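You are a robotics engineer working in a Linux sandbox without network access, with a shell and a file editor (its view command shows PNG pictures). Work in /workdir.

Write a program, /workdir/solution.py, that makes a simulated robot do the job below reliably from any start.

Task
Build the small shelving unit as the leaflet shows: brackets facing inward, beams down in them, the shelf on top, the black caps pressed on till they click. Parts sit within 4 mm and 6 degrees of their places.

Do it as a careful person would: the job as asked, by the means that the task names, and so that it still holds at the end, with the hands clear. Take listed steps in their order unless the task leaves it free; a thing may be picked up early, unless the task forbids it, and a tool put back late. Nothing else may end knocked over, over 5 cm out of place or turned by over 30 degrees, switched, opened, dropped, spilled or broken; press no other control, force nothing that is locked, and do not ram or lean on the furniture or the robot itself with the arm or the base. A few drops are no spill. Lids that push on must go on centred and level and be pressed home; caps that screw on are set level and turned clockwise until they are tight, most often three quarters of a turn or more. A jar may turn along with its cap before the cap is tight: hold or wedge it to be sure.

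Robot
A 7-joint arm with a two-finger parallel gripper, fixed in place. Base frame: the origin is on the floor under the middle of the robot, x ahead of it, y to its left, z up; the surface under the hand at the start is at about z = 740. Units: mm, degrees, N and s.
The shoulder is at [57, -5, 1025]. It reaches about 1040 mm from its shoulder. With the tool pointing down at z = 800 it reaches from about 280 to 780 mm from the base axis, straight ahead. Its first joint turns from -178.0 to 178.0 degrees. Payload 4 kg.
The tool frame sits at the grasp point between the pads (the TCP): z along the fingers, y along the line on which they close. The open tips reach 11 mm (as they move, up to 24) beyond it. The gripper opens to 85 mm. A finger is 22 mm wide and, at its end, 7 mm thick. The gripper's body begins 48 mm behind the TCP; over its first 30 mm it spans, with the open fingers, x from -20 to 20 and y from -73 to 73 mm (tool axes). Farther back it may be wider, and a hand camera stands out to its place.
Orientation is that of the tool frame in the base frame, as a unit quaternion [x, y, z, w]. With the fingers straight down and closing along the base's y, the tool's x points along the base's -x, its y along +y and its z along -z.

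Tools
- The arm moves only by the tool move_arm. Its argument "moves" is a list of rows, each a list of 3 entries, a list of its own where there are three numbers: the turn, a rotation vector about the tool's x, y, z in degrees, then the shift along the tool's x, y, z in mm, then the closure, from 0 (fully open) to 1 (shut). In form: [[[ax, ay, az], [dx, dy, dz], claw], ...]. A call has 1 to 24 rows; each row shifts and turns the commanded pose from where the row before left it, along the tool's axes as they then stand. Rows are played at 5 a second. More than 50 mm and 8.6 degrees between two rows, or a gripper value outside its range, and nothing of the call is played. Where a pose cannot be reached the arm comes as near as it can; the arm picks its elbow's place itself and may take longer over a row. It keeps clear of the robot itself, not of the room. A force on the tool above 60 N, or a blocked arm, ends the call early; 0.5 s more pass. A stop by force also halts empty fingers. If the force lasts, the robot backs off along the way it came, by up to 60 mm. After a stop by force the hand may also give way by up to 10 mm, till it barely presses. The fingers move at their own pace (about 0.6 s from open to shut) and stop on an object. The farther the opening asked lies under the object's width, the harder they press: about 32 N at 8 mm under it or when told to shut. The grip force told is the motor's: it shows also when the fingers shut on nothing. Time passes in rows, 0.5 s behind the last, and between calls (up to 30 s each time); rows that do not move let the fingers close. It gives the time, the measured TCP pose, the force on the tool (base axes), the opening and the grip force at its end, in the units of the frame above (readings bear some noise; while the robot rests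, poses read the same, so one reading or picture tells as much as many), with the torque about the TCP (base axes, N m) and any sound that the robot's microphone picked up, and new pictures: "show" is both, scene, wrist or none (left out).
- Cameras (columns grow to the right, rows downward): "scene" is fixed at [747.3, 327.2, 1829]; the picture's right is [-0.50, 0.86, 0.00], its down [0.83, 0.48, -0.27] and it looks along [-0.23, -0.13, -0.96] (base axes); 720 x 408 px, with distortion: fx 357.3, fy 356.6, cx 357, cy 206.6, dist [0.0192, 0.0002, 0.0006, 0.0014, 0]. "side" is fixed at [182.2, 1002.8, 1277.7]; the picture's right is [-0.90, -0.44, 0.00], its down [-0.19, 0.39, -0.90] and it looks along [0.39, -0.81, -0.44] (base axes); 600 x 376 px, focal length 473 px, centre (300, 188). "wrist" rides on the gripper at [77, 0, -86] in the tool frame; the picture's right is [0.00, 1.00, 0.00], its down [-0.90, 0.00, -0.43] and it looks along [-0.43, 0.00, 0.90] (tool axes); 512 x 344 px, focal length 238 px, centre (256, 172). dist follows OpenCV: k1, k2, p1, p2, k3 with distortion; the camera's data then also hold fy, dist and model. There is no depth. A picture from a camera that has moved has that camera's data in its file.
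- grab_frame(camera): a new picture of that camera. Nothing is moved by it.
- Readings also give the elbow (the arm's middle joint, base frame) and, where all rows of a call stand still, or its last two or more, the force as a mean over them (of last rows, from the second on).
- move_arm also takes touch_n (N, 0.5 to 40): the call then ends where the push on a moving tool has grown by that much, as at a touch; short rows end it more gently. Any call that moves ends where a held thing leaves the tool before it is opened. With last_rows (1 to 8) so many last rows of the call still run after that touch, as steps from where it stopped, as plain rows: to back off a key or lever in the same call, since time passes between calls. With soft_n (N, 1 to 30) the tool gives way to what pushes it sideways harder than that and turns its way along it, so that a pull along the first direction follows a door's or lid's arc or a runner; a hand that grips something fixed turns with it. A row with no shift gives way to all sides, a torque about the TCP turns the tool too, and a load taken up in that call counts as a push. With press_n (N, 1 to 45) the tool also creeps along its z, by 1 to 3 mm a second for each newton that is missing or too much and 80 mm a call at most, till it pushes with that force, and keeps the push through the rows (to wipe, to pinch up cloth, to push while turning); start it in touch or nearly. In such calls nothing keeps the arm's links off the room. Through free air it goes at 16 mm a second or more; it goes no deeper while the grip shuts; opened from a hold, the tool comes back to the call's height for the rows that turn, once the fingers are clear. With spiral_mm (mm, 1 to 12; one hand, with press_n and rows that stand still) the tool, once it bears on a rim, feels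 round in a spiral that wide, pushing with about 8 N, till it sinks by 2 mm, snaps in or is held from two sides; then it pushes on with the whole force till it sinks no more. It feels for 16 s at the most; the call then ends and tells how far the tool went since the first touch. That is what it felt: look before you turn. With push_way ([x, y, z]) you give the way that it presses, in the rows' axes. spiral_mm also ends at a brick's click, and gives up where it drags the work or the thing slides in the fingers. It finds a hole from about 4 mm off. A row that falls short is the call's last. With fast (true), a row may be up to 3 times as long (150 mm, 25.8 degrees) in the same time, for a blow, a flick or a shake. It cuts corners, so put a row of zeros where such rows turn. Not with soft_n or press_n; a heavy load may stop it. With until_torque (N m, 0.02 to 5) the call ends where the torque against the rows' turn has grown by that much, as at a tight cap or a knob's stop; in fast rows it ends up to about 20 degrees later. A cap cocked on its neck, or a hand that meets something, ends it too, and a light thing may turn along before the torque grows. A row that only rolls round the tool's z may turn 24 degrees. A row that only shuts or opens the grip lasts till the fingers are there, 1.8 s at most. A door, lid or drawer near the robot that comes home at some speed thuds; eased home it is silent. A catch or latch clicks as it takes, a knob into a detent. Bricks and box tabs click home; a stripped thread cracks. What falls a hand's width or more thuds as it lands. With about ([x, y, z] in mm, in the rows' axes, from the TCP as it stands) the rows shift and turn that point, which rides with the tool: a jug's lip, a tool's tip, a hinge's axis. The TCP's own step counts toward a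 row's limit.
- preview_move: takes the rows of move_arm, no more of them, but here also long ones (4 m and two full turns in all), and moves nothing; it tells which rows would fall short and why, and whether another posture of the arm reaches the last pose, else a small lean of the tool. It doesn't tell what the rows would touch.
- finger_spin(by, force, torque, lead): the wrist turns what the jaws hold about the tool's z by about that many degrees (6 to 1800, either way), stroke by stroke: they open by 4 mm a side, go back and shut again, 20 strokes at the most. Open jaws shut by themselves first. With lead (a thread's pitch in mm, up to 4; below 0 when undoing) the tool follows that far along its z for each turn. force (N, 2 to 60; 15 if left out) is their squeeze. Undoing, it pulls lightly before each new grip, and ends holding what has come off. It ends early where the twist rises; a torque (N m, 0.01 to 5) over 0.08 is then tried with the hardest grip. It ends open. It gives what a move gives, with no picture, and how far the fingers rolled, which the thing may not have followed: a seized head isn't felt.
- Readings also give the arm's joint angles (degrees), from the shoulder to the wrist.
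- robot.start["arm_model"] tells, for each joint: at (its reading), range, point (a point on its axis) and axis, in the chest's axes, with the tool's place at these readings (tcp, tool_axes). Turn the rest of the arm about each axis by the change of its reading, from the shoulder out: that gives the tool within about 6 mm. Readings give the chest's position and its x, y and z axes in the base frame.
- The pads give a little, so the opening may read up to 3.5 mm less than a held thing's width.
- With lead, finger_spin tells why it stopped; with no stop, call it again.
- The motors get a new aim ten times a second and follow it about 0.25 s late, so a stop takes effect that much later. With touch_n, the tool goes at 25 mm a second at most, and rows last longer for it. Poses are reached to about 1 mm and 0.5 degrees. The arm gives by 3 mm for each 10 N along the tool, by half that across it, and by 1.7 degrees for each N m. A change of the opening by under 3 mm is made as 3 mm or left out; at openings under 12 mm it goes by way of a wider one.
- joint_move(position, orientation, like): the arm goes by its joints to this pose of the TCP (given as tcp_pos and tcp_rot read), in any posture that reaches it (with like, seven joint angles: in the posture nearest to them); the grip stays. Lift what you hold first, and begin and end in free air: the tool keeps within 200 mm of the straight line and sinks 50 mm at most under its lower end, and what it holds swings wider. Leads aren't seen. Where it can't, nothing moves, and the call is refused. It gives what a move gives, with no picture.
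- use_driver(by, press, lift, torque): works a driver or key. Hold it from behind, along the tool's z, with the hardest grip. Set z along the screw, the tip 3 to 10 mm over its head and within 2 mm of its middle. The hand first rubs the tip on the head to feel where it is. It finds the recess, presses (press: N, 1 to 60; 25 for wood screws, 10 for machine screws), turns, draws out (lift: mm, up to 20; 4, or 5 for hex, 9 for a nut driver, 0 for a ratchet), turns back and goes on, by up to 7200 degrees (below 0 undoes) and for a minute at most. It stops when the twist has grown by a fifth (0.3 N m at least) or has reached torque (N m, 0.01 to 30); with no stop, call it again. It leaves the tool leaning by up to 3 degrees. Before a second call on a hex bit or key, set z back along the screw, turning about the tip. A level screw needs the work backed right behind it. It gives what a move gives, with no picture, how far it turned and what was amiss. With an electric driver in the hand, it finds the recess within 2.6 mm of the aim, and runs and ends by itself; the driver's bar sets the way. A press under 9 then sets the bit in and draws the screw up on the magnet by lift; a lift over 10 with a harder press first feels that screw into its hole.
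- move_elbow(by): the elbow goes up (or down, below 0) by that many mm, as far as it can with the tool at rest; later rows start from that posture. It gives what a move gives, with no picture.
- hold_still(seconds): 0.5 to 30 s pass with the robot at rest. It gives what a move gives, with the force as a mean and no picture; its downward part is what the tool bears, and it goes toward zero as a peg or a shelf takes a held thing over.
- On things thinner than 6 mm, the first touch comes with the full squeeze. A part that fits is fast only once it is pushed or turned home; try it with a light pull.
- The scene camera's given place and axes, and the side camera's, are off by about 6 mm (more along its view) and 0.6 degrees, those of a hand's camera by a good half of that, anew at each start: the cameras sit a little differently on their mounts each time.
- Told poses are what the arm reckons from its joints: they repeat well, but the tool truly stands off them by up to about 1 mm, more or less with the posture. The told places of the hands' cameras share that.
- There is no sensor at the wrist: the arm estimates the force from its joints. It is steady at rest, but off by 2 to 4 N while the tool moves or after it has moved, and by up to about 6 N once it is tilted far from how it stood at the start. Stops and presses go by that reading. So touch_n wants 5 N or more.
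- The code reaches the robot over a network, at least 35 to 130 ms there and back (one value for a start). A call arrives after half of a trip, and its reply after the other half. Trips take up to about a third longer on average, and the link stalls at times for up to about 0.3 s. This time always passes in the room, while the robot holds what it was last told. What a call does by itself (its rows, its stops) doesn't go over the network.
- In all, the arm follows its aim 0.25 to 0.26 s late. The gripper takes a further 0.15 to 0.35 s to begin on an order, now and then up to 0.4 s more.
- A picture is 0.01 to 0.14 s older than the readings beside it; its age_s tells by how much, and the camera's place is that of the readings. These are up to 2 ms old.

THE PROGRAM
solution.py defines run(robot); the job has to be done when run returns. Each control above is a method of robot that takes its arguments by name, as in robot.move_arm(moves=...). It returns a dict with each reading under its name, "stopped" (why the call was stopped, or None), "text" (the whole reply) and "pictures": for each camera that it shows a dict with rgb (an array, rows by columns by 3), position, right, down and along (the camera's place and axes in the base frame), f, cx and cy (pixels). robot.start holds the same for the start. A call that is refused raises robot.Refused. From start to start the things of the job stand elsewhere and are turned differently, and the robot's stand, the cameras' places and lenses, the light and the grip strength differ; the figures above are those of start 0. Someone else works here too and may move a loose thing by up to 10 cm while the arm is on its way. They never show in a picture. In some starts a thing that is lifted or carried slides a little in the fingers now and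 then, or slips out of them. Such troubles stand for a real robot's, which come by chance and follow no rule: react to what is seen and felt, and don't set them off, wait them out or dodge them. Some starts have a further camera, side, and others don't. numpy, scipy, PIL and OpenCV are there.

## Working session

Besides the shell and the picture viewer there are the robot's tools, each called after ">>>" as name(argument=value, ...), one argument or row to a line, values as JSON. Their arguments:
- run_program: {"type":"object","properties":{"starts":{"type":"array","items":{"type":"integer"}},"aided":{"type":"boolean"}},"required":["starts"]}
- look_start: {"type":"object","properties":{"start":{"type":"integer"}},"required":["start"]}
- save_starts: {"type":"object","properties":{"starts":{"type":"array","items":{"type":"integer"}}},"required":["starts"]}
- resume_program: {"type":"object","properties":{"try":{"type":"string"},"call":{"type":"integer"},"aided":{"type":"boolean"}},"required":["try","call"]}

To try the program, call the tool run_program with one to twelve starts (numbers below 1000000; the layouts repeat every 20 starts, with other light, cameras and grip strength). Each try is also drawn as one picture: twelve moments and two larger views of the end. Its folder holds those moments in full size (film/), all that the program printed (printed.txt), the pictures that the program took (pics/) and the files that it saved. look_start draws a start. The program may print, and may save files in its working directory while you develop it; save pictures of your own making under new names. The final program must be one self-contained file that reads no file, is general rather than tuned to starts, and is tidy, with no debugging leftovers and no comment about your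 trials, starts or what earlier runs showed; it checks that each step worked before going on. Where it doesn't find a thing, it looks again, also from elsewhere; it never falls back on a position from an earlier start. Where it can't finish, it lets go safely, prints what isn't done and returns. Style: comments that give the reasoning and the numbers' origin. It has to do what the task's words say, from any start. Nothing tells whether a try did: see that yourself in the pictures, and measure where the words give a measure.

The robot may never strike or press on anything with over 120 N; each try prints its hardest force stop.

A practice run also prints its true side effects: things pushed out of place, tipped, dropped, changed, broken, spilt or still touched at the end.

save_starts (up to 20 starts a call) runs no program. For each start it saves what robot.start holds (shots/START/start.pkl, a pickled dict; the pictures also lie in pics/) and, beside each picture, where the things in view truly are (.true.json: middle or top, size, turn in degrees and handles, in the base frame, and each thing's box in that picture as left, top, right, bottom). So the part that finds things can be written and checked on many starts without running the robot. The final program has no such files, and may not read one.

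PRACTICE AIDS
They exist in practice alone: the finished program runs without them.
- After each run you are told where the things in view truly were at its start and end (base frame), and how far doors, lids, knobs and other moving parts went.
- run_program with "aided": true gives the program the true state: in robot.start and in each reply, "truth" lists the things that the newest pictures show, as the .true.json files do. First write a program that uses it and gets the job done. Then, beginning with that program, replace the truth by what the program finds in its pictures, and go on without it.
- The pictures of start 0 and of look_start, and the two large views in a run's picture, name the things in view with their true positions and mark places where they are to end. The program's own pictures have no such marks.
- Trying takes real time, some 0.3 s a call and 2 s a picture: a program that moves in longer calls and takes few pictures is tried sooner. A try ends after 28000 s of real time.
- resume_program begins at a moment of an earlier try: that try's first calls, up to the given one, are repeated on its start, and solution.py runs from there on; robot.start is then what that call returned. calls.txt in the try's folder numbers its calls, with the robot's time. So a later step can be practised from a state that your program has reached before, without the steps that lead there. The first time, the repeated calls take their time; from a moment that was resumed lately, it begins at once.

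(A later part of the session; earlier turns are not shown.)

```bash
cd /workdir; cat src/30_sight* src/50_search*
```

```text
# ---------------------------------------------------------------- pictures

def camera_pose(picture):
    axes = np.array([picture['right'], picture['down'], picture['along']]).T
    return pose(picture['position'], Rotation.from_matrix(axes).as_matrix())


def sample(image, places):
    """The image's values at an array of (column, row) places with two leading dimensions."""
    places = np.ascontiguousarray(places, np.float32)
    return cv2.remap(image, places, None, cv2.INTER_LINEAR, borderMode=cv2.BORDER_REPLICATE)


def ramp(values, low, high):
    return np.clip((values - low) / (high - low), 0, 1).astype(np.float32)


def stroke(angle, half=9):
    """A straight line as a structuring element."""
    end = np.round(half * spin(angle * Z)[:2, 0]).astype(int)
    return cv2.line(np.zeros((2 * half + 1,) * 2, np.uint8), (half - end).tolist(), (half + end).tolist(), 1)


class Camera:
    """The wrist camera.  Its told mount is off by some mm; `error` holds that, once it is calibrated."""

    def __init__(self, picture, tool):
        self.told_mount = inverse(tool) @ camera_pose(picture)
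        self.error = np.eye(4)
        self.wood, self.gains = np.zeros(3, np.float32), np.ones(3, np.float32)  # set by balance_colours
        self.focal = picture['f']
        self.centre = np.array([picture['cx'], picture['cy']]) - .5
        self.size = np.array(picture['rgb'].shape[1::-1])
        columns, rows = np.meshgrid(*(np.arange(n) for n in self.size))
        self.rays = self.ray(np.stack([columns, rows], -1))

    @property
    def mount(self):
        return self.told_mount @ self.error

    def ray(self, pixels):
        flat = (np.asarray(pixels) - self.centre) / self.focal
        return np.concatenate([flat, np.ones_like(flat[..., :1])], -1)

    def project(self, points):
        """Pixels of points in the camera's frame; those behind the camera land far outside the picture."""
        return points[..., :2] / np.maximum(points[..., 2:], 1) * self.focal + self.centre

    def open_sight(self, width):
        """Mask of the pixels that the hand leaves free at this opening."""
        covered = np.ones(self.size[::-1], np.uint8)
        covered[1:-1, 1:-1] = 0
        for hull in hand_hulls(width):
            pixels = self.project(apply(inverse(self.mount), hull))
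            cv2.fillConvexPoly(covered, cv2.convexHull(np.round(pixels).astype(np.int32)), 1)
        return cv2.dilate(covered, np.ones((5, 5), np.uint8)) == 0

    def free(self, sight, pixels):
        pixels = np.clip(np.round(pixels), 0, self.size - 1).astype(int)
        return sight[pixels[..., 1], pixels[..., 0]]


class View:
    """A picture of the wrist camera."""

    def __init__(self, camera, picture, width):
        self.camera, self.width, self.rgb = camera, width, picture['rgb']
        # The camera's axes are told with one more digit than the tool's, so the tool's pose is taken from them.
        self.tool = camera_pose(picture) @ inverse(camera.told_mount)
        self.smooth = cv2.GaussianBlur(self.rgb.astype(np.float32), (0, 0), .7)
        self.slopes = [cv2.Sobel(self.smooth, cv2.CV_32F, dx, 1 - dx, scale=1 / 8) for dx in (1, 0)]
        # Most of a picture is plain, so its median slope is the grain; an edge has to stand out from that.
        self.faint = 2 + 3 * np.median(np.linalg.norm(self.slopes[0], axis=2))
        self.sight = camera.open_sight(width)

    @property
    def eye(self):
        return self.tool @ self.camera.mount

    def pixels(self, points):
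        return self.camera.project(apply(inverse(self.eye), points))

    def colours(self):
        """Logarithms of red over green, of blue over green and of the brightness, measured from the board's."""
        red, green, blue = cv2.split(np.log(self.smooth + 4))
        return (cv2.merge([red - green, blue - green, (red + green + blue) / 3]) - self.camera.wood) * self.camera.gains

    def tints(self):
        """How much each pixel looks like each kind of part, from 0 to 1.  The limits lie between the values
        measured for (redness, blueness, brightness): long beam (.45, -.3, -.2), short beam (-.5, .8, -.4),
        cap (-.2, .3, -.9), shelf and base (-.28, .36, .3), post (-.18, .28, any), table (-.23, .27, .05)."""
        redness, blueness, brightness = cv2.split(self.colours())
        orange, blue = ramp(redness, .08, .25), ramp(blueness - redness, .72, .95)
        # Exposure and shade vary, so darkness is measured from the median of 130 px around.
        coarse = np.where(self.sight, brightness, np.median(brightness[self.sight]))[::4, ::4]
        around = cv2.medianBlur(np.clip(coarse * 60 + 128, 0, 255).astype(np.uint8), 33).astype(np.float32)
        darkness = (cv2.resize(around, brightness.shape[::-1]) - 128) / 60 - brightness
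        black = ramp(.6 * np.clip(blueness, 0, .3) + darkness, .35, .8) * (1 - orange) * (1 - blue)
        steel = ramp(blueness - redness, .52, .59) * (1 - blue) * (1 - black)
        # A post is as grey as the table, but covered in slots: spots darker than both ends of any line across them.
        fine = np.log(cv2.GaussianBlur(self.rgb.astype(np.float32).mean(2), (0, 0), .6) + 4)
        spots = np.min([cv2.morphologyEx(fine, cv2.MORPH_BLACKHAT, stroke(angle)) for angle in range(0, 180, 15)], 0)
        grain = np.percentile(spots, 75)
        grey = ramp(blueness - redness, .15, .3) * (1 - blue)
        slots = ramp(spots, .04 + 2 * grain, .1 + 3 * grain) * grey
        slotted = cv2.morphologyEx(cv2.dilate(slots, np.ones((5, 5))), cv2.MORPH_CLOSE, np.ones((13, 13)))
        return {'orange': orange, 'blue': blue, 'black': black, 'steel': steel, 'grey': grey, 'slotted': slotted}

    def render(self, solids):
        """For each pixel, the depth of the nearest box and its number (-1 where there is none)."""
        eye = self.eye
        depth, owner = np.full(self.sight.shape, np.inf, np.float32), np.full(self.sight.shape, -1)
        for n, (axes, middle, half) in enumerate(zip(solids.axes, solids.middles, solids.halves)):
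            pixels = self.pixels(middle + corners([-half, half]) @ axes.T)
            low, high = (np.clip(end, 0, self.camera.size).astype(int) for end in (pixels.min(0), pixels.max(0) + 2))
            window = np.s_[low[1]:high[1], low[0]:high[0]]
            entry = solids.entry(n, eye[:3, 3], self.camera.rays[window] @ eye[:3, :3].T)
            owner[window][entry < depth[window]] = n
            depth[window] = np.minimum(depth[window], entry)
        return depth, owner


def balance_colours(base, views):
    """Takes the camera's colour cast, its saturation and the strength of the light from the wood around the
    base and from the base's plate, which is made to read .62 in blueness less redness."""
    def colour(xs, ys):
        points = apply(base.pose, [(x, y, 0) for x in xs for y in ys])
        return np.median(np.concatenate([sample(view.colours(), view.pixels(points)[None])[0] for view in views]), 0)

    wood, plate = colour((-110, -95, 95, 110), range(-140, 141, 20)), colour((-40, 0, 40), range(-80, 81, 20))
    gain = .62 / max((plate - wood) @ [-1, 1, 0], .3)
    views[0].camera.wood, views[0].camera.gains = wood, np.float32([gain, gain, 1])


def find_board(pictures, middle=(500, 50), span=800, cell=5):
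    """The board's rough pose and how well it matched: it is the warm-coloured oblong around the cold base."""
    grid = np.arange(-span, span + 1., cell)
    points = np.stack(np.broadcast_arrays(grid[:, None] + middle[0], grid + middle[1], TABLE_HEIGHT + 9), -1)
    total, count = np.zeros(points.shape[:2]), np.zeros(points.shape[:2])
    for picture in pictures:
        local = apply(inverse(camera_pose(picture)), points.reshape(-1, 3)).reshape(points.shape)
        flat = local[..., :2] / np.maximum(local[..., 2:], 1)
        radial = 1 + picture.get('dist', [0])[0] * (flat ** 2).sum(-1, keepdims=True)
        pixels = flat * radial * picture['f'] + [picture['cx'] - .5, picture['cy'] - .5]
        colour = np.log(sample(picture['rgb'], pixels) + 20.)
        seen = ((pixels > 0) & (pixels < picture['rgb'].shape[1::-1])).all(-1) & (np.abs(flat) < 1.5).all(-1)
        if seen.any():
            warmth = colour[..., 0] - colour[..., 2]
            total += seen * np.clip(warmth - np.percentile(warmth[seen], 30), 0, .5)
            count += seen
    warmth = (total / np.maximum(count, 1)).astype(np.float32)
    half = 470 // cell
    offsets = np.stack(np.meshgrid(*[np.arange(-half, half + 1.) * cell] * 2, indexing='ij'), -1)
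    best = (-1, None)
    for yaw in np.arange(-45, 45.1, 1.5):
        x, y = np.moveaxis(offsets @ spin(yaw * Z)[:2, :2], -1, 0)
        wood = (abs(x) < 140) & (abs(y) < 400) & ~((abs(x) < 78) & (abs(y) < 126))
        cold = (abs(x) < 180) & (abs(y) < 440) & ~wood
        wood &= ~((x > -25) & (x < 125) & (y > 165) & (y < 375))  # the shelf's rack may be full or empty
        pattern = (wood / wood.sum() - cold / cold.sum()).astype(np.float32)
        _, match, _, (j, i) = cv2.minMaxLoc(cv2.filter2D(warmth, -1, pattern, borderType=cv2.BORDER_CONSTANT))
        best = max(best, (match, turned(yaw * Z, points[i, j])), key=lambda entry: entry[0])
    return best[1], best[0]


# ---------------------------------------------------------------- fitting edges

class Edges:
    """The edges of a thing that a view should show, each with the likeliest edge found near it in the picture."""

    def __init__(self, view, thing, reach, others=None):
        shape, eye, camera = thing.shape, view.eye, view.camera
        to_camera = inverse(eye) @ thing.pose
        heights = np.einsum('nkj,nj->nk', shape.normals, inverse(to_camera)[:3, 3] - shape.points)
        facing = heights > 0
        # Of a chamfer's two edges, the outline is the one on the face that is seen more edge-on.
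        blend = np.where(facing.all(1, keepdims=True), .5, abs(heights) > abs(heights[:, ::-1]))
        local = apply(to_camera, shape.points - np.einsum('nk,nkj->nj', blend * shape.bevels[:, None], shape.normals))
        pixels = camera.project(local)
        shown = np.flatnonzero(facing.any(1) & (local[:, 2] > 30) & camera.free(view.sight, pixels))
        for solids in (Solids([thing]) if len(shape.boxes) > 1 else None, others):
            if solids:
                shown = shown[~solids.hide(eye[:3, 3], apply(thing.pose, shape.points[shown]))]
        self.count = len(shown)
        self.points, self.local, pixels = shape.points[shown], local[shown], pixels[shown]
        self.outline = ~facing[shown].all(1)
        along = camera.project(self.local + shape.tangents[shown] @ to_camera[:3, :3].T) - pixels
        outward = camera.project(self.local + shape.normals[shown].sum(1) @ to_camera[:3, :3].T) - pixels
        across = unit(along)[:, ::-1] * [1, -1]
        across *= np.where((across * outward).sum(1, keepdims=True) < 0, -1, 1)
        # How far each edge moves across itself in the picture, in pixels, for a mm in the camera's frame.
        self.pull = np.c_[across, -(across * self.local[:, :2]).sum(1) / self.local[:, 2]] \
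            * camera.focal / self.local[:, 2:]
        own_pull = self.pull @ to_camera[:3, :3]
        self.jacobian = np.c_[own_pull, np.radians(np.cross(self.points, own_pull))]
        # Edges seen nearly end-on crowd their points together; inner edges are often too faint to see.
        self.worth = np.minimum(1, np.linalg.norm(along, axis=1) * self.local[:, 2] / camera.focal) \
            * np.where(self.outline, 1, .4)
        self.offset, self.strength = self._search(view, thing.tint, pixels, across, reach)

    def _search(self, view, tint, pixels, across, reach):
        if not self.count:
            return np.zeros(0), np.zeros(0)
        steps = np.arange(-math.ceil(reach) - 1., math.ceil(reach) + 2)
        places = pixels[:, None] + across[:, None] * steps[:, None]
        right, down = (sample(slope, places) for slope in view.slopes)
        a, b = across[:, None, :1], across[:, None, 1:]
        slope = np.linalg.norm(right * a + down * b, axis=2)
        clean = np.maximum(slope - .7 * np.linalg.norm(right * b - down * a, axis=2), 0)
        strength = clean ** 2 / (clean ** 2 + view.faint ** 2)
        if tint in ('orange', 'blue', 'black'):  # on the outline, the thing's colour or its shaded side has to end
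            inside, outside = (np.maximum(sample(view.tints[tint], at), .6 * sample(view.tints['black'], at))
                               for at in (places - 2.5 * across[:, None], places + 2.5 * across[:, None]))
            strength *= np.where(self.outline[:, None], ramp(inside - outside, -.05, .5), inside * outside)
        peak = (slope[:, 1:-1] > slope[:, :-2]) & (slope[:, 1:-1] >= slope[:, 2:])
        strength = strength[:, 1:-1] * peak * view.camera.free(view.sight, places[:, 1:-1])
        best = np.argmax(strength * slope[:, 1:-1] ** .5 * np.exp(-(steps[1:-1] / reach) ** 2), axis=1)
        rows = np.arange(self.count)
        before, at, after = (slope[rows, best + n] for n in range(3))
        between = np.clip((before - after) / np.minimum(2 * (before - 2 * at + after), -1e-6), -.5, .5)
        return steps[best + 1] + between, strength[rows, best]

    def weights(self, residuals, reach):
        """Weights for least squares.  Neighbouring points err alike, so each counts as if it erred by 1.5 px."""
        return self.worth * self.strength / (1 + (residuals / max(.7, reach / 3)) ** 2) ** 2 / 1.5 ** 2

    def support(self):
        """(Worth of the edge points that the picture bears out, worth of all)."""
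        return (self.worth * self.strength * np.exp(-.5 * (self.offset / 1.2) ** 2)).sum(), self.worth.sum()


def trust(sigmas, frame=np.eye(4)):
    """Information matrix of a prior whose sigmas (mm, degrees) hold in `frame`, given in the thing's own frame."""
    axes, place = frame[:3, :3].T, frame[:3, 3]
    carry = np.block([[axes, np.radians(axes @ np.cross(np.eye(3), place).T)], [np.zeros((3, 3)), axes]])
    return carry.T @ np.diag(1 / np.square(sigmas)) @ carry


LOOSE = trust([20, 20, 20, 30, 30, 30])
FINE, WIDE = (4, 2.5, 2), (9, 6, 4, 2.5, 2)  # reaches of the edge search in pixels, round by round


def support(thing, views, others=None):
    """The share of a thing's edges that the views bear out; 0 if they show hardly any."""
    found, total = np.sum([Edges(view, thing, 2, others).support() for view in views], axis=0)
    return found / max(total, 15)


def fit(thing, views, others=None, prior=LOOSE, reaches=WIDE, resting=False):
    """The thing moved so that its edges lie on those in the views, and their support there.
    A resting thing is kept out of the others: the shadow at its foot would draw it into the ground."""
    fitted = thing
    for reach in reaches:
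        found = [Edges(view, fitted, reach, others) for view in views]
        gone, step = difference(thing.pose, fitted.pose), np.zeros(6)
        lifts, depths = np.zeros((0, 6)), np.zeros(0)
        if resting:
            numbers, ways, depths = others.contacts(apply(fitted.pose, thing.shape.skin), 4.)
            ways = ways @ fitted.pose[:3, :3]
            lifts = np.c_[ways, np.radians(np.cross(thing.shape.skin[numbers], ways))]
        for _ in range(4):
            sunk = depths > lifts @ step - .05
            matrix = prior + 10 * lifts[sunk].T @ lifts[sunk]
            vector = -prior @ gone + 10 * lifts[sunk].T @ depths[sunk]
            for edges in found:
                weighted = edges.jacobian.T * edges.weights(edges.offset - edges.jacobian @ step, reach)
                matrix += weighted @ edges.jacobian
                vector += weighted @ edges.offset
            step = np.linalg.solve(matrix, vector)
        fitted = fitted.at(fitted.pose @ twist(step))
    return fitted, support(fitted, views, others)


def calibrate(base, views, others):
    """Fits the base's pose and the error of the camera's mount together, from views of the base all round."""
    camera = views[0].camera
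    level = turned(heading(base.pose[:3, 0]) * Z, np.r_[base.pose[:2, 3], TABLE_HEIGHT + BOARD_THICKNESS])
    # The base lies level on a table of about the told height; the mount is true to some 4 mm (more along
    # the view) and 0.4 degrees.
    prior = np.diag(1 / np.square([30, 30, .4, .03, .03, 10, 4, 4, 8, .4, .4, .4]))
    for reach in (9, 7, 5, 4, 3, 2, 2):
        found = [Edges(view, base, reach, others) for view in views]
        gone, step = np.r_[difference(level, base.pose), difference(np.eye(4), camera.error)], np.zeros(12)
        for _ in range(4):
            matrix, vector = prior.copy(), -prior @ gone
            for edges in found:
                jacobian = np.c_[edges.jacobian, -edges.pull, -np.radians(np.cross(edges.local, edges.pull))]
                weighted = jacobian.T * edges.weights(edges.offset - jacobian @ step, reach)
                matrix += weighted @ jacobian
                vector += weighted @ edges.offset
            step = np.linalg.solve(matrix, vector)
        base, camera.error = base.at(base.pose @ twist(step[:6])), camera.error @ twist(step[6:])
    for view in views:
        view.sight = camera.open_sight(view.width)
    return base, support(base, views, others)


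# ---------------------------------------------------------------- finding the parts

CELL = 4.


def tinted_cells(part, views, bench):
    """Places over the table that have the part's tint in most views which show them, and are no known thing."""
    grid = bench.table.pose @ pose([-230, -560, -5], CELL * np.eye(3))
    columns, rows = np.meshgrid(np.arange(133, dtype=np.float32), np.arange(280, dtype=np.float32))
    votes, counts = np.zeros((2, 51, *rows.shape), np.float32)
    solids = bench.obstacles()
    # Small things and the leaflet show all sorts of colours, so only large, plain faces count as background.
    plain = np.array([half[:2].min() > 50 and thing.tint != part.tint and thing is not bench.keep_out
                      for thing, half in zip(solids.owners, solids.halves)] + [False])
    wooden = np.array([thing is bench.board for thing in solids.owners] + [False])
    for view in views:
        camera, evidence = view.camera, view.tints[part.tint]
        if part.name == 'cap':  # a dark patch of over 45 px is a shadow
            evidence = cv2.morphologyEx(evidence, cv2.MORPH_TOPHAT, np.ones((45, 45)))
        depth, owner = view.render(solids)
        if part.name == 'post':  # only on the wood does its grey stand out
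            evidence = np.where(wooden[owner], evidence, view.tints['slotted'])
        background = cv2.erode((plain[owner] & view.sight).astype(np.uint8), np.ones((3, 3)))
        maps = cv2.merge([evidence, background * np.minimum(depth, 1e4)])
        lens = np.c_[np.diag([camera.focal, camera.focal, 1])[:, :2], np.r_[camera.centre, 1]]
        projection = (lens @ (inverse(view.eye) @ grid)[:3]).astype(np.float32)
        for layer in range(len(votes)):
            plane = np.c_[projection[:, :2], projection[:, 3] + layer * projection[:, 2]]
            seen = cv2.warpPerspective(maps, plane, rows.shape[::-1], flags=cv2.WARP_INVERSE_MAP | cv2.INTER_NEAREST)
            distance = plane[2, 0] * columns + plane[2, 1] * rows + plane[2, 2]
            shown = (distance > 0) & (distance < seen[..., 1])
            votes[layer] += seen[..., 0] * shown
            counts[layer] += shown
    # The .8 keeps out what only one view shows, which tells nothing about depth.
    cells = apply(grid, np.argwhere(votes / (counts + .8) > .56)[:, ::-1])
    if part.name in ('cap', 'shelf') and len(cells):  # these stay close to what they lie on
        cells = cells[solids.clearance(cells[:, None], 0.) < 22]
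    return cells


def densest_bar(cells, length, radius):
    """Middle and direction of the bar of this size that holds the most cells, and which cells those are."""
    def inside(middle, direction):
        along = (cells - middle) @ direction
        return (abs(along) < length / 2 + CELL) & (((cells - middle) ** 2).sum(1) - along ** 2 < radius ** 2)

    ends = cells[np.random.default_rng(0).integers(len(cells), size=(3000, 2))]
    ends = ends[np.linalg.norm(ends[:, 0] - ends[:, 1], axis=1) < length][:150]
    members = max((inside(pair.mean(0), unit(pair[0] - pair[1])) for pair in ends), key=np.sum)
    for _ in range(4):
        middle = cells[members].mean(0)
        direction = np.linalg.svd(cells[members] - middle, full_matrices=False)[2][0]
        members = inside(middle, direction)
    return middle, direction, members


def frame_along(direction):
    """Axes with x along the direction and y level."""
    side = unit(np.cross(Z, direction) + 1e-6 * Y)
    return np.c_[direction, side, np.cross(direction, side)]


def guesses(name, middle, direction):
    """Poses from which to start fitting a part that lies about there, its longest side about that way."""
    along = pose(middle, frame_along(direction))
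    if name == 'cap':  # flat, tipped or on its side
        return [turned(yaw * Z, middle) @ turned(tip * X) @ turned(twirl * Z)
                for tip, yaws, twirls in ((0, (0, 30, 60), (0,)), (32, range(0, 360, 45), (0, 30, 60)),
                                          (90, range(0, 180, 30), (0,)))
                for yaw in yaws for twirl in twirls]
    if name == 'shelf':
        return [turned((heading(direction) + yaw) * Z, middle) for yaw in range(0, 180, 10)]
    if name == 'post':
        return [along @ turned(end * Y) @ turned(roll * Z) for end in (-90, 90) for roll in range(0, 360, 30)]
    return [along @ turned(roll * X, (0, side, 0)) for roll in (0, 90, -25, 25) for side in (-7, 0, 7)]


def landed(part, start, others):
    """The pose raised or lowered till the part touches what is under it.  It is taken 3 mm smaller
    all round, so that it does not catch on an edge that it merely lies next to."""
    points = apply(start, part.shape.skin)
    points -= 3 * np.sign(part.shape.skin) @ start[:3, :3].T * [1, 1, 0]
    sink = others.fall(points + 10 * Z) - 10
    return shifted(start, -sink * Z) if sink < 30 else start


def levelled(at):
    """The pose turned the shortest way till one of its axes is upright, and the angle of that turn."""
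    axis = np.argmax(abs(at[2, :3]))
    face = np.sign(at[2, axis]) * at[:3, axis]
    return pose(at[:3, 3], spin(unit(np.cross(face, Z)) * lean(face)) @ at[:3, :3]), lean(face)


def tint_share(part, views, others):
    """How much of what the views show of the part has its tint."""
    points = apply(part.pose, part.shape.boxes[0].mean(0) + .6 * (part.shape.points - part.shape.boxes[0].mean(0)))
    values = [np.zeros(1)]
    for view in views:
        pixels = view.pixels(points)
        shown = view.camera.free(view.sight, pixels) & ~others.hide(view.eye[:3, 3], points)
        values.append(sample(view.tints[part.tint], pixels[None])[0][shown])
    return np.concatenate(values).mean()


def best_fit(part, starts, views, others):
    """The best of the fits from these poses, and its score: its support, if it rests on something in its tint."""
    def scored(start, prior, reaches):
        fitted, share = fit(part.at(start), views, others, prior, reaches, resting=True)
        depths = others.contacts(apply(fitted.pose, part.shape.skin), 5.)[2]
        rests = share > .25 and len(depths) > 0 and depths.max() < 2
        return fitted, share * float(ramp(tint_share(fitted, views, others), .15, .45)) if rests else 0

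    def attempt(start, reaches):
        free, score = scored(start, LOOSE, reaches)
        flat, tilt = levelled(free.pose)
        if tilt > 15 or score < .3:
            return free, score * .87
        # Lying flat is far likelier than nearly so, which is worth an eighth of the score.
        stays_flat = trust([20, 20, .1, .03, .03, 30], pose(axes=flat[:3, :3].T))
        return best([scored(landed(part, flat, others), stays_flat, FINE), (free, score * .87)])

    def best(entries):
        return max(entries, key=lambda entry: entry[1])

    found = best([attempt(landed(part, start, others), reaches) for start in starts for reaches in (FINE, WIDE)])
    # A part fits nearly as well when slid along its long edges, so that is tried till it no longer helps.
    slides = [axis * share * size for axis, size in zip((X, Y, Z), np.diff(part.shape.boxes[0], axis=0)[0])
              if size > 100 for share in (-.14, -.06, .06, .14)]
    for _ in range(3):
        earlier, found = found, best([found] + [attempt(found[0].pose @ pose(slide), WIDE) for slide in slides])
        if found[1] < earlier[1] + .02:
            break
    return found


def find_parts(name, count, views, bench):
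    """Adds up to `count` parts of this kind that the views show to the bench's loose parts."""
    part = PARTS[name]
    cells = tinted_cells(part, views, bench)
    sizes = np.sort(np.diff(part.shape.boxes[0], axis=0)[0])
    for _ in range(count + 4):
        if not count or len(cells) < 20:
            break
        middle, direction, members = densest_bar(cells, sizes[2], max(sizes[1] / 2 + CELL, 13))
        solids = bench.solids()
        showing = [view for view in views if view.camera.free(view.sight, view.pixels(middle))
                   and not solids.hide(view.eye[:3, 3], middle[None])[0]] or views
        nearest = sorted(showing, key=lambda view: np.linalg.norm(view.eye[:3, 3] - middle))[:4]
        found, share = best_fit(part, guesses(name, middle, direction), nearest, solids)
        if share > .4:
            bench.loose.append(found)
            members |= Solids([found]).clearance(cells[:, None], 0.) < 10
            count -= 1
        cells = cells[~members]
```

```bash
cd /workdir; cat dev/rec.py dev/lg.sh dev/v.py dev/ed.py dev/j1.py; sed -n 1,80p dev/lib.py; ls runs; nproc
```

```text
# ---- dev recorder
import pickle,time,traceback,sys as _sys
_run=run
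def run(robot):
    np.set_printoptions(precision=1,suppress=True,linewidth=200)
    out=open('log.txt','w'); views=[]; events=[]; state={'b':None,'truth':{}, 'calls':0}
    def L(*a): print('%6.1f #%d v%d'%(state['b'].arm.reading['t'] if state['b'] else 0,state['calls'],len(views)),*a,file=out); out.flush()
    def rel(T):
        b=state['b'].bench; T=inverse(b.base.pose)@T
        return '%s x%s z%s'%(T[:3,3].round(1),np.array2string(T[:3,0],precision=2),np.array2string(T[:3,2],precision=2))
    def wrap(cls,name,post):
        f=getattr(cls,name)
        def g(*a,**k):
            try: r=f(*a,**k)
            except Trouble as e:
                L('  !',name,e); raise
            post(r,*a,**k); return r
        setattr(cls,name,g)
    def pre(cls,name,fn):
        f=getattr(cls,name)
        def g(*a,**k):
            fn(*a,**k); return f(*a,**k)
        setattr(cls,name,g)
    class R:
        def __getattr__(s,n):
            f=getattr(robot,n)
            if n in('start','Refused'): return f
            def g(**k):
                try: r=f(**k); state['calls']+=1
                except robot.Refused as e:
                    L('    REFUSED',n,e,{a:np.round(b,2).tolist() for a,b in k.items() if a!='moves'},state['b'].arm.joints,state['b'].arm.pose[:3,3]); raise
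                if n=='grab_frame' and k['camera']=='wrist':
                    p=dict(r['pictures']['wrist']); p['rgb']=cv2.imencode('.png',p['rgb'])[1]
                    b=state['b']; h=b.pilot.held
                    views.append(dict(picture=p,width=b.arm.width,truth=r.get('truth'),held=h and (h.name,h.pose.copy()),base=b.bench.base.pose,board=b.bench.board.pose,
                        loose=[(t.name,t.pose.copy()) for t in b.bench.loose],built={k:t.pose.copy() for k,t in b.bench.built.items()},caller=[fr.name for fr in traceback.extract_stack()[-9:-1] if fr.name!='g']))
                elif n!='grab_frame':
                    if r['stopped'] or r.get('heard'): L('    robot:',(r['stopped'] or '').split(';')[0][:70],r.get('heard'),'F',r['wrist_force'],'w',r['gripper_width'])
                return r
            return g
    def truth_of(name,T):
        tr=views[-1]['truth'] if views else None
        tr=[t for t in tr or [] if t['name'].endswith(name) and t['name']!='shelving base']
        if not tr: return ''
        sh=PARTS[name].shape.corners; c=apply(T,(sh.min(0)+sh.max(0))/2)
        t=min(tr,key=lambda t:np.linalg.norm(c-t['centre'])); return '| err %s tilt %s yaw %s'%((c-t['centre']).round(1),t['tilt'],t['yaw'])
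    last={}
    _bf=best_fit
    def bf(*a):
        r=_bf(*a); last['score']=r[1]; return r
    globals()['best_fit']=bf
    _fit=fit
    def ft(*a,**k):
        r=_fit(*a,**k); last.setdefault('fits',[]).append(r[1]); return r
    globals()['fit']=ft
    _ho=hollowness
    def ho(cap,side,view,others):
        r=_ho(cap,side,view,others)
        if r is not None: L('    hollow side %d (up %.1f): %.3f'%(side,side*cap.pose[2,2],r))
        return r
    globals()['hollowness']=ho
    def fits(): return np.array2string(np.array(last.pop('fits',[0])[-4:]),precision=2)
    def clear(*a,**k): last.pop('fits',None)
    pre(Builder,'build',lambda s: state.update(b=s))
    wrap(Lookout,'locate_base',lambda r,s: L('base',s.bench.base.pose[:3,3],round(heading(s.bench.base.pose[:3,0]),2),'cam',np.array2string(difference(np.eye(4),s.pilot.camera.error),precision=2)))
    wrap(Lookout,'survey',lambda r,s,*a: L('survey',[(t.name[:5],*apply(inverse(s.bench.base.pose),t.pose[:3,3]).round().astype(int).tolist()) for t in s.bench.loose],'missing',{n:s.missing(n) for n in PARTS if s.missing(n)}))
    pre(Builder,'handle',lambda s,p,afresh=False: L('==',p.name,'afresh' if afresh else ''))
    wrap(Lookout,'inspect',lambda r,s,p: L('  inspect',p.name,'%.2f'%last['score'],rel(p.pose),truth_of(p.name,p.pose)))
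    wrap(Planner,'plan',lambda m,s,p,*a: L('  plan',m.place,'lean %d>%d c%.1f open+%d/%d'%(lean(-(p.pose@m.grip)[:3,2]),lean(-(m.target@m.grip)[:3,2]),m.cost,m.opening-m.width,m.release-m.width),'grip',m.grip[:3,3],'' if m.place else rel(m.target)))
    def conf(s,p,v): last['before']=p.pose; clear()
    pre(Lookout,'confirm',conf)
    wrap(Lookout,'confirm',lambda r,s,p,v: L('  confirm',difference(last['before'],p.pose),'last view',np.round(Edges(v[-1],p,2,s.bench.solids(p)).support(),0),truth_of(p.name,p.pose)))
    def sh(s,v,**k): last['before']=s.pilot.held.pose; last['grasp']=s.pilot.grasp; clear()
    pre(Lookout,'see_held',sh)
    def shp(r,s,v,**k):
        h=s.pilot.held; n=len(last['fits']); D=h.pose@inverse(last['before'])
        L('  held %.2f%s moved'%(last['fits'][0],('/%.2f'%max(last['fits']))*(s.pilot.grasp is not last['grasp'] and n>1)+'*'*(n>6)),np.r_[D[:3,3],spin_vector(D[:3,:3])],'w %.1f F'%s.pilot.arm.width,s.pilot.arm.force,truth_of(h.name,v.tool@h.pose))
    wrap(Lookout,'see_held',shp)
    pre(Lookout,'seat',clear)
    def seatp(r,s,place,v):
        h=s.pilot.held; 
        L('  seat',fits(),difference(s.bench.base.pose@PLACES[place],r)[[0,1,2,5]],'part',apply(inverse(r),(v.tool@h.pose)[:3,3]) if h else '')
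    wrap(Lookout,'seat',seatp)
    wrap(Builder,'_height_over',lambda r,s,t: L('    height %.1f'%r,'F',s.arm.force))
    wrap(Builder,'_press_home',lambda r,s,c,m: L('    pressed',s.arm.clicks-c,'F',s.arm.force,'z',s.arm.pose[2,3]))
    pre(Builder,'_press_home',lambda s,c,m: L('    press from z',s.arm.pose[2,3]))
    pre(Builder,'_let_go',lambda s,o: L('  let go'))
    pre(Lookout,'check',clear)
    wrap(Lookout,'check',lambda r,s,place,v: L('  check',place,fits(),truth_of(place[0],s.bench.built[place].pose)))
    wrap(Builder,'step',lambda *a:None); wrap(Builder,'free_hand',lambda *a:None)
    pre(Lookout,'audit',lambda s: L('audit'))
    pre(Builder,'free_hand',lambda s: L('free hand'))
    if '_dev_setup' in globals(): _dev_setup(L,state,wrap,pre)
    try: _run(R())
    except Exception:
        L(traceback.format_exc()); print(traceback.format_exc()[-600:])
    finally:
        L('end cpu %.0f'%time.process_time())
        s={k:v for k,v in robot.start.items()}
        pickle.dump(dict(start=s,views=views),open('data.pkl','wb'))
#!/bin/bash
# lg.sh run from to : compact log between times
awk -v a=$2 -v b=$3 '$1+0>=a && $1+0<=b' runs/$1*/log.txt | grep -v "check (\|let go\|! step\|free hand$\|audit$\|as much as was" | sed -E 's/ +/ /g; s/\[ /[/g; s/ \]/]/g; s/-0\. /0 /g; s/([0-9])\.([] ])/\1\2/g; s/ #[0-9]+ / /; s/ F \[[^]]*\]//' | cut -c1-${4:-170}
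from lib import *
# v.py run n n n ... : views with held/loose/built drawn
R=Rec(sys.argv[1]); ims=[]
for n in map(int,sys.argv[2:]):
    v=R.view(n); b=R.bench(n); h=R.held(n)
    T=b.loose+list(b.built.values())+([Thing(h.name,h.shape,h.pose)] if h else [])
    im=draw(v,T,Solids(b.furniture()+T),1); cv2.putText(im,f'v{n}',(3,12),0,.4,(0,255,255)); ims.append(im)
mont(ims,min(3,len(ims)),'v/a.png')
def sub(f,a,b):
    s=open(f).read(); assert s.count(a)==1,(f,a,s.count(a)); open(f,'w').write(s.replace(a,b))
def between(f,a,b,new):
    s=open(f).read(); i=s.index(a); j=s.index(b,i); open(f,'w').write(s[:i]+new+s[j:])
G,A,S,P,F,L,K,W=['/workdir/src/'+n+'.py' for n in ('10_geometry','20_arm','30_sight','40_pilot','50_search','60_plan','70_lookout','80_work')]
from lib import *
R=Rec('012_start17'); n=len(R.E)-1; v=R.view(n); b=R.bench(n); K=Kinematics(R.start)
print(R.E[n]['caller'])
class Fake:
    class Refused(Exception): pass
    start=dict(R.start)
    def joint_move(s,**k): print('JM',k); raise s.Refused('x')
f=Fake(); T=shifted(v.tool,60*Z); f.start['tcp_pos']=R.start['tcp_pos']
p=Pilot(f,b); p.camera=R.cam
J=K.postures(T[None],0)[0]
p.arm.reading=dict(R.start,tcp_pos=T[:3,3],tcp_rot=Rotation.from_matrix(T[:3,:3]).as_quat(),gripper_width=12.); p.arm.reading['joint angles']=J; p.arm.aim=T; p.arm.closure=1
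p.arm.follow=lambda path,**k: print('follow',len(path),path[-1][:3,3] if path else '')
p.held=PARTS['short beam'].at(R.E[n]['held'][1])
pl=Planner(b,K); m=pl.parking(p.held,12,b.base.pose@turned(90*Z,(-68,-275,11))); print(m.target,m.cost)
tool=m.target@inverse(p.held.pose)
sw=p.arm.swing
def swing(goal,joints):
    print(J,joints); S=np.array([K.forward(j)[0][:3,3] for j in np.linspace(J,joints,9)]); print(S); sw(goal,joints)
p.arm.swing=swing
try: p.go(shifted(tool,20*Z),then=[tool,tool@pose(-55*Z)])
except Trouble as e: print(e)
import glob,pickle,json,time,sys,os
_src=''.join(open(f).read() for f in sorted(glob.glob('/workdir/src/*.py')))
open('/tmp/_all.py','w').write(_src)
exec(compile(_src,'/tmp/_all.py','exec'))
sys.path.insert(0,'/workdir/dev')
from mont import mont
np.set_printoptions(precision=2,suppress=True,linewidth=160)
P=lambda r: pose(r['tcp_pos'],Rotation.from_quat(r['tcp_rot']).as_matrix())
def load(f):
    D=pickle.load(open(f,'rb')); s=D['start']
    cam=Camera(s['pictures']['wrist'],P(s))
    V=[View(cam,e['picture'],e['last']['gripper_width']) for e in D['log']]
    for v,e in zip(V,D['log']): v.tag=e.get('tag'); v.truth=e.get('truth')
    st=int(f.split('start')[-1].split('/')[0])
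    truth=json.load(open(f'/workdir/shots/{st%20}/pics/000_scene.true.json'))['things']
    c=[x for x in truth if x['name']=='shelving post'][0]['centre']
    B=np.array([413+50*round((c[0]-101-413)/50),10+50*round((c[1]+195-10)/50),749.])
    return st,s,cam,V,truth,B
def draw(v,things,others=None,scale=1,colour=(0,255,0),gain=1.0):
    im=np.clip(v.rgb[...,::-1]*gain,0,255).astype('u1'); im=cv2.resize(im,None,fx=scale,fy=scale,interpolation=cv2.INTER_CUBIC)
    for t in things:
        e=Edges(v,t,2,others); px=(v.camera.project(e.local)+.5)*scale-.5
        for p,st,o in zip(px,e.strength,e.offset):
            x,y=np.round(p).astype(int)
            if 0<=x<im.shape[1] and 0<=y<im.shape[0]: im[y,x]=colour if st>.3 and abs(o)<1.5 else (255,0,255)
    return im
DATA=sorted(glob.glob('/workdir/runs/009_*/data.pkl'))
def prepared(f):
    st,s,cam,V,truth,B=load(f)
    base=Thing('base',BASE,pose(B),'steel')
    b,_=max([fit(base.at(shifted(base.pose,[x,y,0])),V[:1],None,trust([20,20,3,.3,.3,5]),(9,6,4,3)) for x in (-8,0,8) for y in (-8,0,8)],key=lambda e:e[1])
    b,_=calibrate(b,V[:5],None)
    for v in V: v.sight=cam.open_sight(v.width)
    bench=Bench(b.pose); bench.base=b; bench.loose=[]
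    balance_colours(b,V[:5])
    return st,s,cam,V,truth,bench
SH={'shelving post':POST,'long beam':LONG_BEAM,'short beam':SHORT_BEAM,'steel shelf':SHELF,'post cap':CAP}
def rough(truth):
    out=[]
    for t in truth:
        if t['name'] in SH:
            c=np.array(t['centre'],float); yaw=t['yaw']
            if t['name']=='shelving post': c+=[-5.5,5.5,0]
            if t['name']=='steel shelf': c[2]-=13; yaw+=90
            T=turned(yaw*Z,c)
            if 'beam' in t['name'] and t['tilt']>60: T=T@turned(90*X)
            out.append(Thing(t['name'],SH[t['name']],T)); out[-1].tilt=t['tilt']
    return out
def ids(v,things):
    S=Solids(things); eye=v.eye; rays=v.camera.rays[::2,::2]@eye[:3,:3].T
    depth=np.full(rays.shape[:2],np.inf); who=np.full(rays.shape[:2],-1)
    for n in range(len(S.owners)):
        d=S.entry(n,eye[:3,3],rays); m=d<depth; depth[m]=d[m]; who[m]=things.index(S.owners[n])
    who[~v.sight[::2,::2]]=-1
    return who
def crop(v,things,others,c,half=(45,35),scale=4,gain=1.):
    px=v.pixels(np.array(c,float)); im=draw(v,things,others,scale,gain=gain)
    x,y=np.clip(((px-half)*scale).astype(int),0,[(512-2*half[0])*scale,(344-2*half[1])*scale]); return im[y:y+2*half[1]*scale,x:x+2*half[0]*scale]
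class Rec:
    """a recorded run"""
    def __init__(s,name):
        s.dir=glob.glob(f'/workdir/runs/{name}*')[0]; D=pickle.load(open(s.dir+'/data.pkl','rb')); s.start=D['start']; s.E=D['views']
        s.cam=Camera(s.start['pictures']['wrist'],P(s.start)); s._v={}
        cal=[n for n,e in enumerate(s.E) if 'locate_base' in e['caller']]; V=[s.view(n) for n in cal[-9:]]
        b=Thing('base',BASE,s.E[cal[-1]]['base'],'steel'); bench=Bench(b.pose)
        b,_=calibrate(b,V[:5],bench.solids(bench.base)); balance_colours(b,V[:5]); b,s.share=calibrate(b,V,bench.solids(bench.base)); s.base=b
    def view(s,n):
        if n not in s._v:
            p=dict(s.E[n]['picture']); p['rgb']=cv2.imdecode(p['rgb'],1); s._v[n]=View(s.cam,p,s.E[n]['width'])
        return s._v[n]
    def bench(s,n):
        e=s.E[n]; b=Bench(e['board']); b.base=b.base.at(e['base']); b.loose=[PARTS[k].at(p) for k,p in e['loose']]; b.built={k:PARTS[k[0]].at(p) for k,p in e['built'].items()}
        return b
    def held(s,n):
        h=s.E[n]['held']; return h and PARTS[h[0]].at(s.view(n).tool@h[1])
002_start12
003_start0
004_start1
005_start17
006_start17
008_start7
009_start110
009_start131
009_start152
009_start174
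009_start196
009_start20
009_start218
009_start41
009_start63
009_start86
010_start20
011_start17
012_start17
012_start20
013_start17
014_start20
014_start27
015_start23
015_start29
015_start30
015_start32
2
```

```bash
cd /workdir; grep -n "! step\|REFUSED\|! free_hand" runs/015_start32/log.txt | cut -c1-200; echo; grep -n "! step\|REFUSED\|! free_hand" runs/015_start30/log.txt | cut -c1-160;  echo; grep -n "! step\|REFUSED\|! free_hand" runs/015_start23/log.txt | cut -c1-160 | head -12
```

```text
35: 273.5 #132 v36     REFUSED joint_move it found no way there; nothing moved {'position': [663.24, -51.02, 1079.31], 'like': [-12.31, 47.84, 0.0, 29.15, -15.35, 105.92, -81.35], 'orientation': [0.7,
36: 273.5 #132 v36     REFUSED joint_move it found no way there; nothing moved {'position': [663.24, -51.02, 1079.31], 'like': [-17.93, 48.71, -23.28, 29.15, 2.23, 105.26, -87.26], 'orientation': [0.7
37: 273.5 #132 v36     REFUSED joint_move it found no way there; nothing moved {'position': [663.24, -51.02, 1079.31], 'like': [-22.54, 51.14, -45.79, 29.15, 19.8, 106.36, -93.1], 'orientation': [0.7,
38: 275.4 #133 v36     REFUSED joint_move it found no way there; nothing moved {'position': [645.53, -47.15, 1109.31], 'like': [-12.31, 45.02, -0.0, 29.15, -15.59, 108.63, -82.13], 'orientation': [0.7
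39: 275.4 #133 v36     REFUSED joint_move it found no way there; nothing moved {'position': [645.53, -47.15, 1109.31], 'like': [-18.19, 45.9, -23.67, 29.15, 1.7, 107.94, -88.13], 'orientation': [0.7, 
40: 275.4 #133 v36     REFUSED joint_move it found no way there; nothing moved {'position': [645.53, -47.15, 1109.31], 'like': [-22.98, 48.36, -46.46, 29.15, 18.99, 108.97, -94.07], 'orientation': [0.
41: 276.7 #134 v36     REFUSED joint_move it found no way there; nothing moved {'position': [625.75, -42.83, 1139.31], 'like': [-12.31, 42.11, -0.0, 29.15, -15.87, 111.44, -82.97], 'orientation': [0.7
42: 276.7 #134 v36     REFUSED joint_move it found no way there; nothing moved {'position': [625.75, -42.83, 1139.31], 'like': [-18.51, 43.0, -24.1, 29.15, 1.1, 110.7, -89.06], 'orientation': [0.7, -0
43: 276.7 #134 v36     REFUSED joint_move it found no way there; nothing moved {'position': [625.75, -42.83, 1139.31], 'like': [-23.49, 45.5, -47.22, 29.15, 18.08, 111.66, -95.12], 'orientation': [0.7
44: 277.9 #135 v36     REFUSED joint_move it found no way there; nothing moved {'position': [603.68, -38.01, 1169.31], 'like': [-12.31, 39.09, 0.0, 29.15, -16.23, 114.34, -83.88], 'orientation': [0.7,
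45: 277.9 #135 v36     REFUSED joint_move it found no way there; nothing moved {'position': [603.68, -38.01, 1169.31], 'like': [-18.89, 40.0, -24.61, 29.15, 0.42, 113.55, -90.09], 'orientation': [0.7,
46: 277.9 #135 v36     REFUSED joint_move it found no way there; nothing moved {'position': [603.68, -38.01, 1169.31], 'like': [-24.11, 42.54, -48.08, 29.15, 17.07, 114.43, -96.29], 'orientation': [0.
47: 279.2 #136 v36     REFUSED joint_move it found no way there; nothing moved {'position': [579.02, -32.63, 1199.31], 'like': [-12.31, 35.93, 0.0, 29.15, -16.66, 117.37, -84.87], 'orientation': [0.7,
48: 279.2 #136 v36   ! step no free way
50: 279.2 #136 v36     REFUSED joint_move it found no way there; nothing moved {'position': [495.57, -388.29, 1199.31], 'like': [-32.62, 31.34, 28.67, 39.93, -21.3, 97.16, -159.32], 'orientation': [0.
51: 279.2 #136 v36     REFUSED joint_move it found no way there; nothing moved {'position': [495.57, -388.29, 1199.31], 'like': [-24.7, 35.2, 54.45, 39.93, -38.67, 101.05, -152.5], 'orientation': [0.2
52: 279.2 #136 v36     REFUSED joint_move it found no way there; nothing moved {'position': [495.57, -388.29, 1199.31], 'like': [-43.68, 29.89, -0.0, 39.93, -3.71, 95.48, -166.96], 'orientation': [0.2
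65: 357.7 #180 v47     REFUSED joint_move it found no way there; nothing moved {'position': [674.14, -53.44, 1019.98], 'like': [-12.3, 48.51, 0.0, 38.73, -14.79, 95.98, -78.64], 'orientation': [0.7, -
66: 357.7 #180 v47     REFUSED joint_move it found no way there; nothing moved {'position': [674.14, -53.44, 1019.98], 'like': [-19.6, 49.68, -23.98, 38.73, 3.01, 95.21, -86.18], 'orientation': [0.7, 
67: 357.7 #180 v47     REFUSED joint_move it found no way there; nothing moved {'position': [674.14, -53.44, 1019.98], 'like': [-25.48, 52.95, -46.86, 38.73, 20.77, 96.77, -93.61], 'orientation': [0.7
68: 359.6 #181 v47     REFUSED joint_move it found no way there; nothing moved {'position': [674.14, -53.44, 1049.98], 'like': [-12.3, 49.23, 0.0, 31.77, -15.04, 102.01, -80.26], 'orientation': [0.7, 
69: 359.6 #181 v47     REFUSED joint_move it found no way there; nothing moved {'position': [674.14, -53.44, 1049.98], 'like': [-18.28, 50.18, -23.32, 31.77, 2.69, 101.34, -86.59], 'orientation': [0.7
70: 359.6 #181 v47     REFUSED joint_move it found no way there; nothing moved {'position': [674.14, -53.44, 1049.98], 'like': [-23.17, 52.82, -45.83, 31.77, 20.41, 102.59, -92.83], 'orientation': [0.
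71: 360.9 #182 v47     REFUSED joint_move it found no way there; nothing moved {'position': [663.0, -51.02, 1079.98], 'like': [-12.3, 47.77, -0.0, 29.15, -15.31, 105.94, -81.36], 'orientation': [0.7, 
72: 360.9 #182 v47     REFUSED joint_move it found no way there; nothing moved {'position': [663.0, -51.02, 1079.98], 'like': [-17.92, 48.64, -23.29, 29.15, 2.27, 105.29, -87.27], 'orientation': [0.7,
73: 360.9 #182 v47     REFUSED joint_move it found no way there; nothing moved {'position': [663.0, -51.02, 1079.98], 'like': [-22.54, 51.07, -45.81, 29.15, 19.84, 106.39, -93.12], 'orientation': [0.7
74: 362.3 #183 v47     REFUSED joint_move it found no way there; nothing moved {'position': [645.24, -47.14, 1109.98], 'like': [-12.3, 44.95, 0.0, 29.15, -15.54, 108.67, -82.15], 'orientation': [0.7, 
75: 362.3 #183 v47     REFUSED joint_move it found no way there; nothing moved {'position': [645.24, -47.14, 1109.98], 'like': [-18.18, 45.83, -23.68, 29.15, 1.74, 107.98, -88.14], 'orientation': [0.7
76: 362.3 #183 v47     REFUSED joint_move it found no way there; nothing moved {'position': [645.24, -47.14, 1109.98], 'like': [-22.97, 48.29, -46.48, 29.15, 19.02, 109.01, -94.08], 'orientation': [0.
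77: 363.7 #184 v47     REFUSED joint_move it found no way there; nothing moved {'position': [625.4, -42.82, 1139.98], 'like': [-12.3, 42.03, 0.0, 29.15, -15.83, 111.47, -82.99], 'orientation': [0.7, -
78: 363.7 #184 v47     REFUSED joint_move it found no way there; nothing moved {'position': [625.4, -42.82, 1139.98], 'like': [-18.5, 42.93, -24.12, 29.15, 1.14, 110.74, -89.08], 'orientation': [0.7, 
79: 363.7 #184 v47     REFUSED joint_move it found no way there; nothing moved {'position': [625.4, -42.82, 1139.98], 'like': [-23.49, 45.43, -47.24, 29.15, 18.12, 111.7, -95.14], 'orientation': [0.7,
80: 365.1 #185 v47     REFUSED joint_move it found no way there; nothing moved {'position': [603.27, -37.99, 1169.98], 'like': [-12.3, 39.01, -0.0, 29.15, -16.18, 114.38, -83.89], 'orientation': [0.7,
81: 365.1 #185 v47     REFUSED joint_move it found no way there; nothing moved {'position': [603.27, -37.99, 1169.98], 'like': [-18.88, 39.92, -24.62, 29.15, 0.46, 113.6, -90.11], 'orientation': [0.7,
82: 365.1 #185 v47     REFUSED joint_move it found no way there; nothing moved {'position': [603.27, -37.99, 1169.98], 'like': [-24.11, 42.46, -48.11, 29.15, 17.1, 114.47, -96.31], 'orientation': [0.7
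83: 366.3 #186 v47     REFUSED joint_move it found no way there; nothing moved {'position': [578.54, -32.6, 1199.98], 'like': [-12.3, 35.85, -0.0, 29.15, -16.62, 117.41, -84.88], 'orientation': [0.7, 
84: 366.3 #186 v47   ! step no free way
86: 366.3 #186 v47     REFUSED joint_move it found no way there; nothing moved {'position': [495.15, -298.31, 1199.98], 'like': [-3.14, 28.77, 66.46, 55.76, -34.77, 96.01, -154.65], 'orientation': [0.
87: 366.3 #186 v47     REFUSED joint_move it found no way there; nothing moved {'position': [495.15, -298.31, 1199.98], 'like': [-14.41, 22.46, 37.91, 55.76, -18.42, 91.24, -164.18], 'orientation': [0
138: 590.7 #312 v79   ! step the long beam does not go in
202: 879.4 #471 v118   ! step the short beam does not go in
250:1054.6 #574 v144   ! step no free way
318:1354.8 #723 v177   ! step stopped in row 13: the held thing left the tool
338:1507.9 #793 v196   ! step stopped in row 4: the held thing left the tool
384:1729.6 #918 v228   ! step no free way
402:1774.4 #939 v234   ! step no free way
420:1820.1 #960 v240   ! step no free way
438:1867.4 #981 v246   ! step no free way
456:1912.7 #1002 v252   ! step no free way
474:1958.7 #1023 v258   ! step no free way
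492:2004.8 #1044 v264   ! step no free way
510:2050.6 #1065 v270   ! step no free way

74: 394.8 #215 v58   ! step the long beam does not go in
87: 454.4 #248 v66   ! step no grip on the long beam can be reached
97: 495.8 #269 v72   ! step no grip on the long beam can be reached
125: 615.0 #339 v90   ! step stopped in row 3: the held thing left the tool
137: 710.0 #389 v105   ! step no grip on the long beam can be reached
148: 754.8 #410 v111   ! step no grip on the long beam can be reached
159: 802.4 #433 v117   ! step no grip on the long beam can be reached
170: 842.7 #454 v123   ! step no grip on the long beam can be reached
181: 888.6 #476 v129   ! step no grip on the long beam can be reached
192: 929.2 #497 v135   ! step no grip on the long beam can be reached
203: 973.9 #518 v141   ! step no grip on the long beam can be reached
214:1014.2 #539 v147   ! step no grip on the long beam can be reached
225:1060.4 #562 v153   ! step no grip on the long beam can be reached
236:1105.2 #585 v159   ! step no grip on the long beam can be reached
247:1145.8 #606 v165   ! step no grip on the long beam can be reached

100: 508.5 #282 v75   ! step the fingers did not get hold of the short beam
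126: 624.7 #344 v90   ! step the fingers did not get hold of the short beam
141: 676.8 #372 v97   ! step stopped in row 3: the held thing left the tool
155: 728.1 #401 v104   ! step the fingers did not get hold of the short beam
184: 889.5 #487 v123   ! step the arm fell short
186: 889.5 #487 v123   ! free_hand no free way
188: 889.5 #487 v123   ! free_hand no free way
190: 889.5 #487 v123   ! free_hand no free way
192: 889.5 #487 v123   ! free_hand no free way
194: 889.5 #487 v123   ! free_hand no free way
196: 889.5 #487 v123   ! free_hand no free way
198: 889.5 #487 v123   ! free_hand no free way
```

```bash
cd /workdir; sed -n '28,35p;48,64p' runs/015_start32/log.txt | cut -c1-420 | sed -E 's/ +/ /g' | grep -v "^ *279.2.*REFUSED"; echo; sed -n '50p;86p' runs/015_start32/log.txt
```

```text
 234.1 #112 v31 check ('post', 1) [0.75] | err [-2.1 -0.8 0.7] tilt 0 yaw -90.0
 234.1 #112 v31 == post 
 254.4 #120 v33 inspect post 0.69 [ 94.4 -302.5 80. ] x[-0. -1. 0.] z[-0. 0. 1.] | err [-1.1 -0.5 0.7] tilt 0 yaw -90.0
 254.4 #120 v33 plan ('post', 2) lean 14>15 c1.9 open+22/22 grip [-3.6 0. 75.4] 
 262.4 #123 v34 confirm [-0.1 -0. 0. -0. 0. 0.1] last view [ 80. 100.] | err [-1.1 -0.4 0.7] tilt 0 yaw -90.0
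 268.3 #128 v35 held 0.67 moved [ 0.1 -0.3 0.1 0.1 0.1 -0. ] w 17.9 F [ 1.1 -0.4 0.3] | err [-0.2 -1.2 0.7] tilt 0 yaw -90.0
 271.7 #131 v36 held 0.74 moved [ 0.1 -0. 0. 0. 0. -0. ] w 17.9 F [ 1.4 -1.7 -3.4] | err [-0.5 -0.7 1.1] tilt 0 yaw -90.0
 273.5 #132 v36 REFUSED joint_move it found no way there; nothing moved {'position': [663.24, -51.02, 1079.31], 'like': [-12.31, 47.84, 0.0, 29.15, -15.35, 105.92, -81.35], 'orientation': [0.7, -0.7, -0.09, -0.09]} [-21.7 50.4 -34.7 28.8 42.2 102.7 99.1] [ 659.8 -226.3 1078.4]
 279.2 #136 v36 ! step no free way
 279.2 #136 v36 free hand
 283.7 #139 v37 held 0.48/0.64 moved [ 0.7 0. 2.7 0. -0. -0. ] w 17.9 F [ 1. -0.8 -2. ] | err [-0.1 -0.9 0.2] tilt 0 yaw -60.0
 285.7 #142 v38 held 0.66 moved [ 0. -0. -0. 0. 0. -0.] w 17.9 F [ 0.7 -1.9 -2.7] | err [-0.3 -0.5 -0.2] tilt 0 yaw -60.0
 288.1 #143 v38 let go
 296.7 #148 v38 audit
 331.5 #162 v42 check ('post', 1) [0.71] | err [-2.1 -0.8 0.7] tilt 0 yaw -90.0
 331.5 #162 v42 check ('post', 0) [0.71] | err [-1. 0.6 0.7] tilt 0 yaw -180.0
 331.5 #162 v42 == post 
 338.5 #168 v44 inspect post 0.69 [ 94.4 -358.3 80. ] x[ 0. -1. 0.] z[-0. 0. 1.] | err [-0.8 -0.3 0.7] tilt 0 yaw -90.0
 338.5 #168 v44 plan ('post', 2) lean 15>15 c1.9 open+22/22 grip [-3.6 0. 75.4] 
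 346.4 #171 v45 confirm [-0. -0.1 0. -0. 0. 0.2] last view [ 77. 100.] | err [-0.9 -0.2 0.7] tilt 0 yaw -90.0
 352.8 #176 v46 held 0.71 moved [ 0.2 -0.2 0.3 0.1 0.1 -0. ] w 17.9 F [-1.5 -1.2 0. ] | err [-0. -0.9 0.7] tilt 0 yaw -90.0
 356.2 #179 v47 held 0.69 moved [ 0.1 0. 0. 0. 0. -0. ] w 17.9 F [ 0.3 -0.3 -1.9] | err [-0.2 -0.6 0. ] tilt 0 yaw -90.0

 279.2 #136 v36     REFUSED joint_move it found no way there; nothing moved {'position': [495.57, -388.29, 1199.31], 'like': [-32.62, 31.34, 28.67, 39.93, -21.3, 97.16, -159.32], 'orientation': [0.25, 0.96, -0.03, 0.13]} [-23.8  38.6 -38.   29.2  41.8 114.1 101.5] [ 575.7 -205.5 1198.5]
 366.3 #186 v47     REFUSED joint_move it found no way there; nothing moved {'position': [495.15, -298.31, 1199.98], 'like': [-3.14, 28.77, 66.46, 55.76, -34.77, 96.01, -154.65], 'orientation': [0.25, 0.96, -0.03, 0.13]} [-29.6  40.  -45.7  28.1  47.6 114.8 104.8] [ 563.6 -247.2 1199.9]
```

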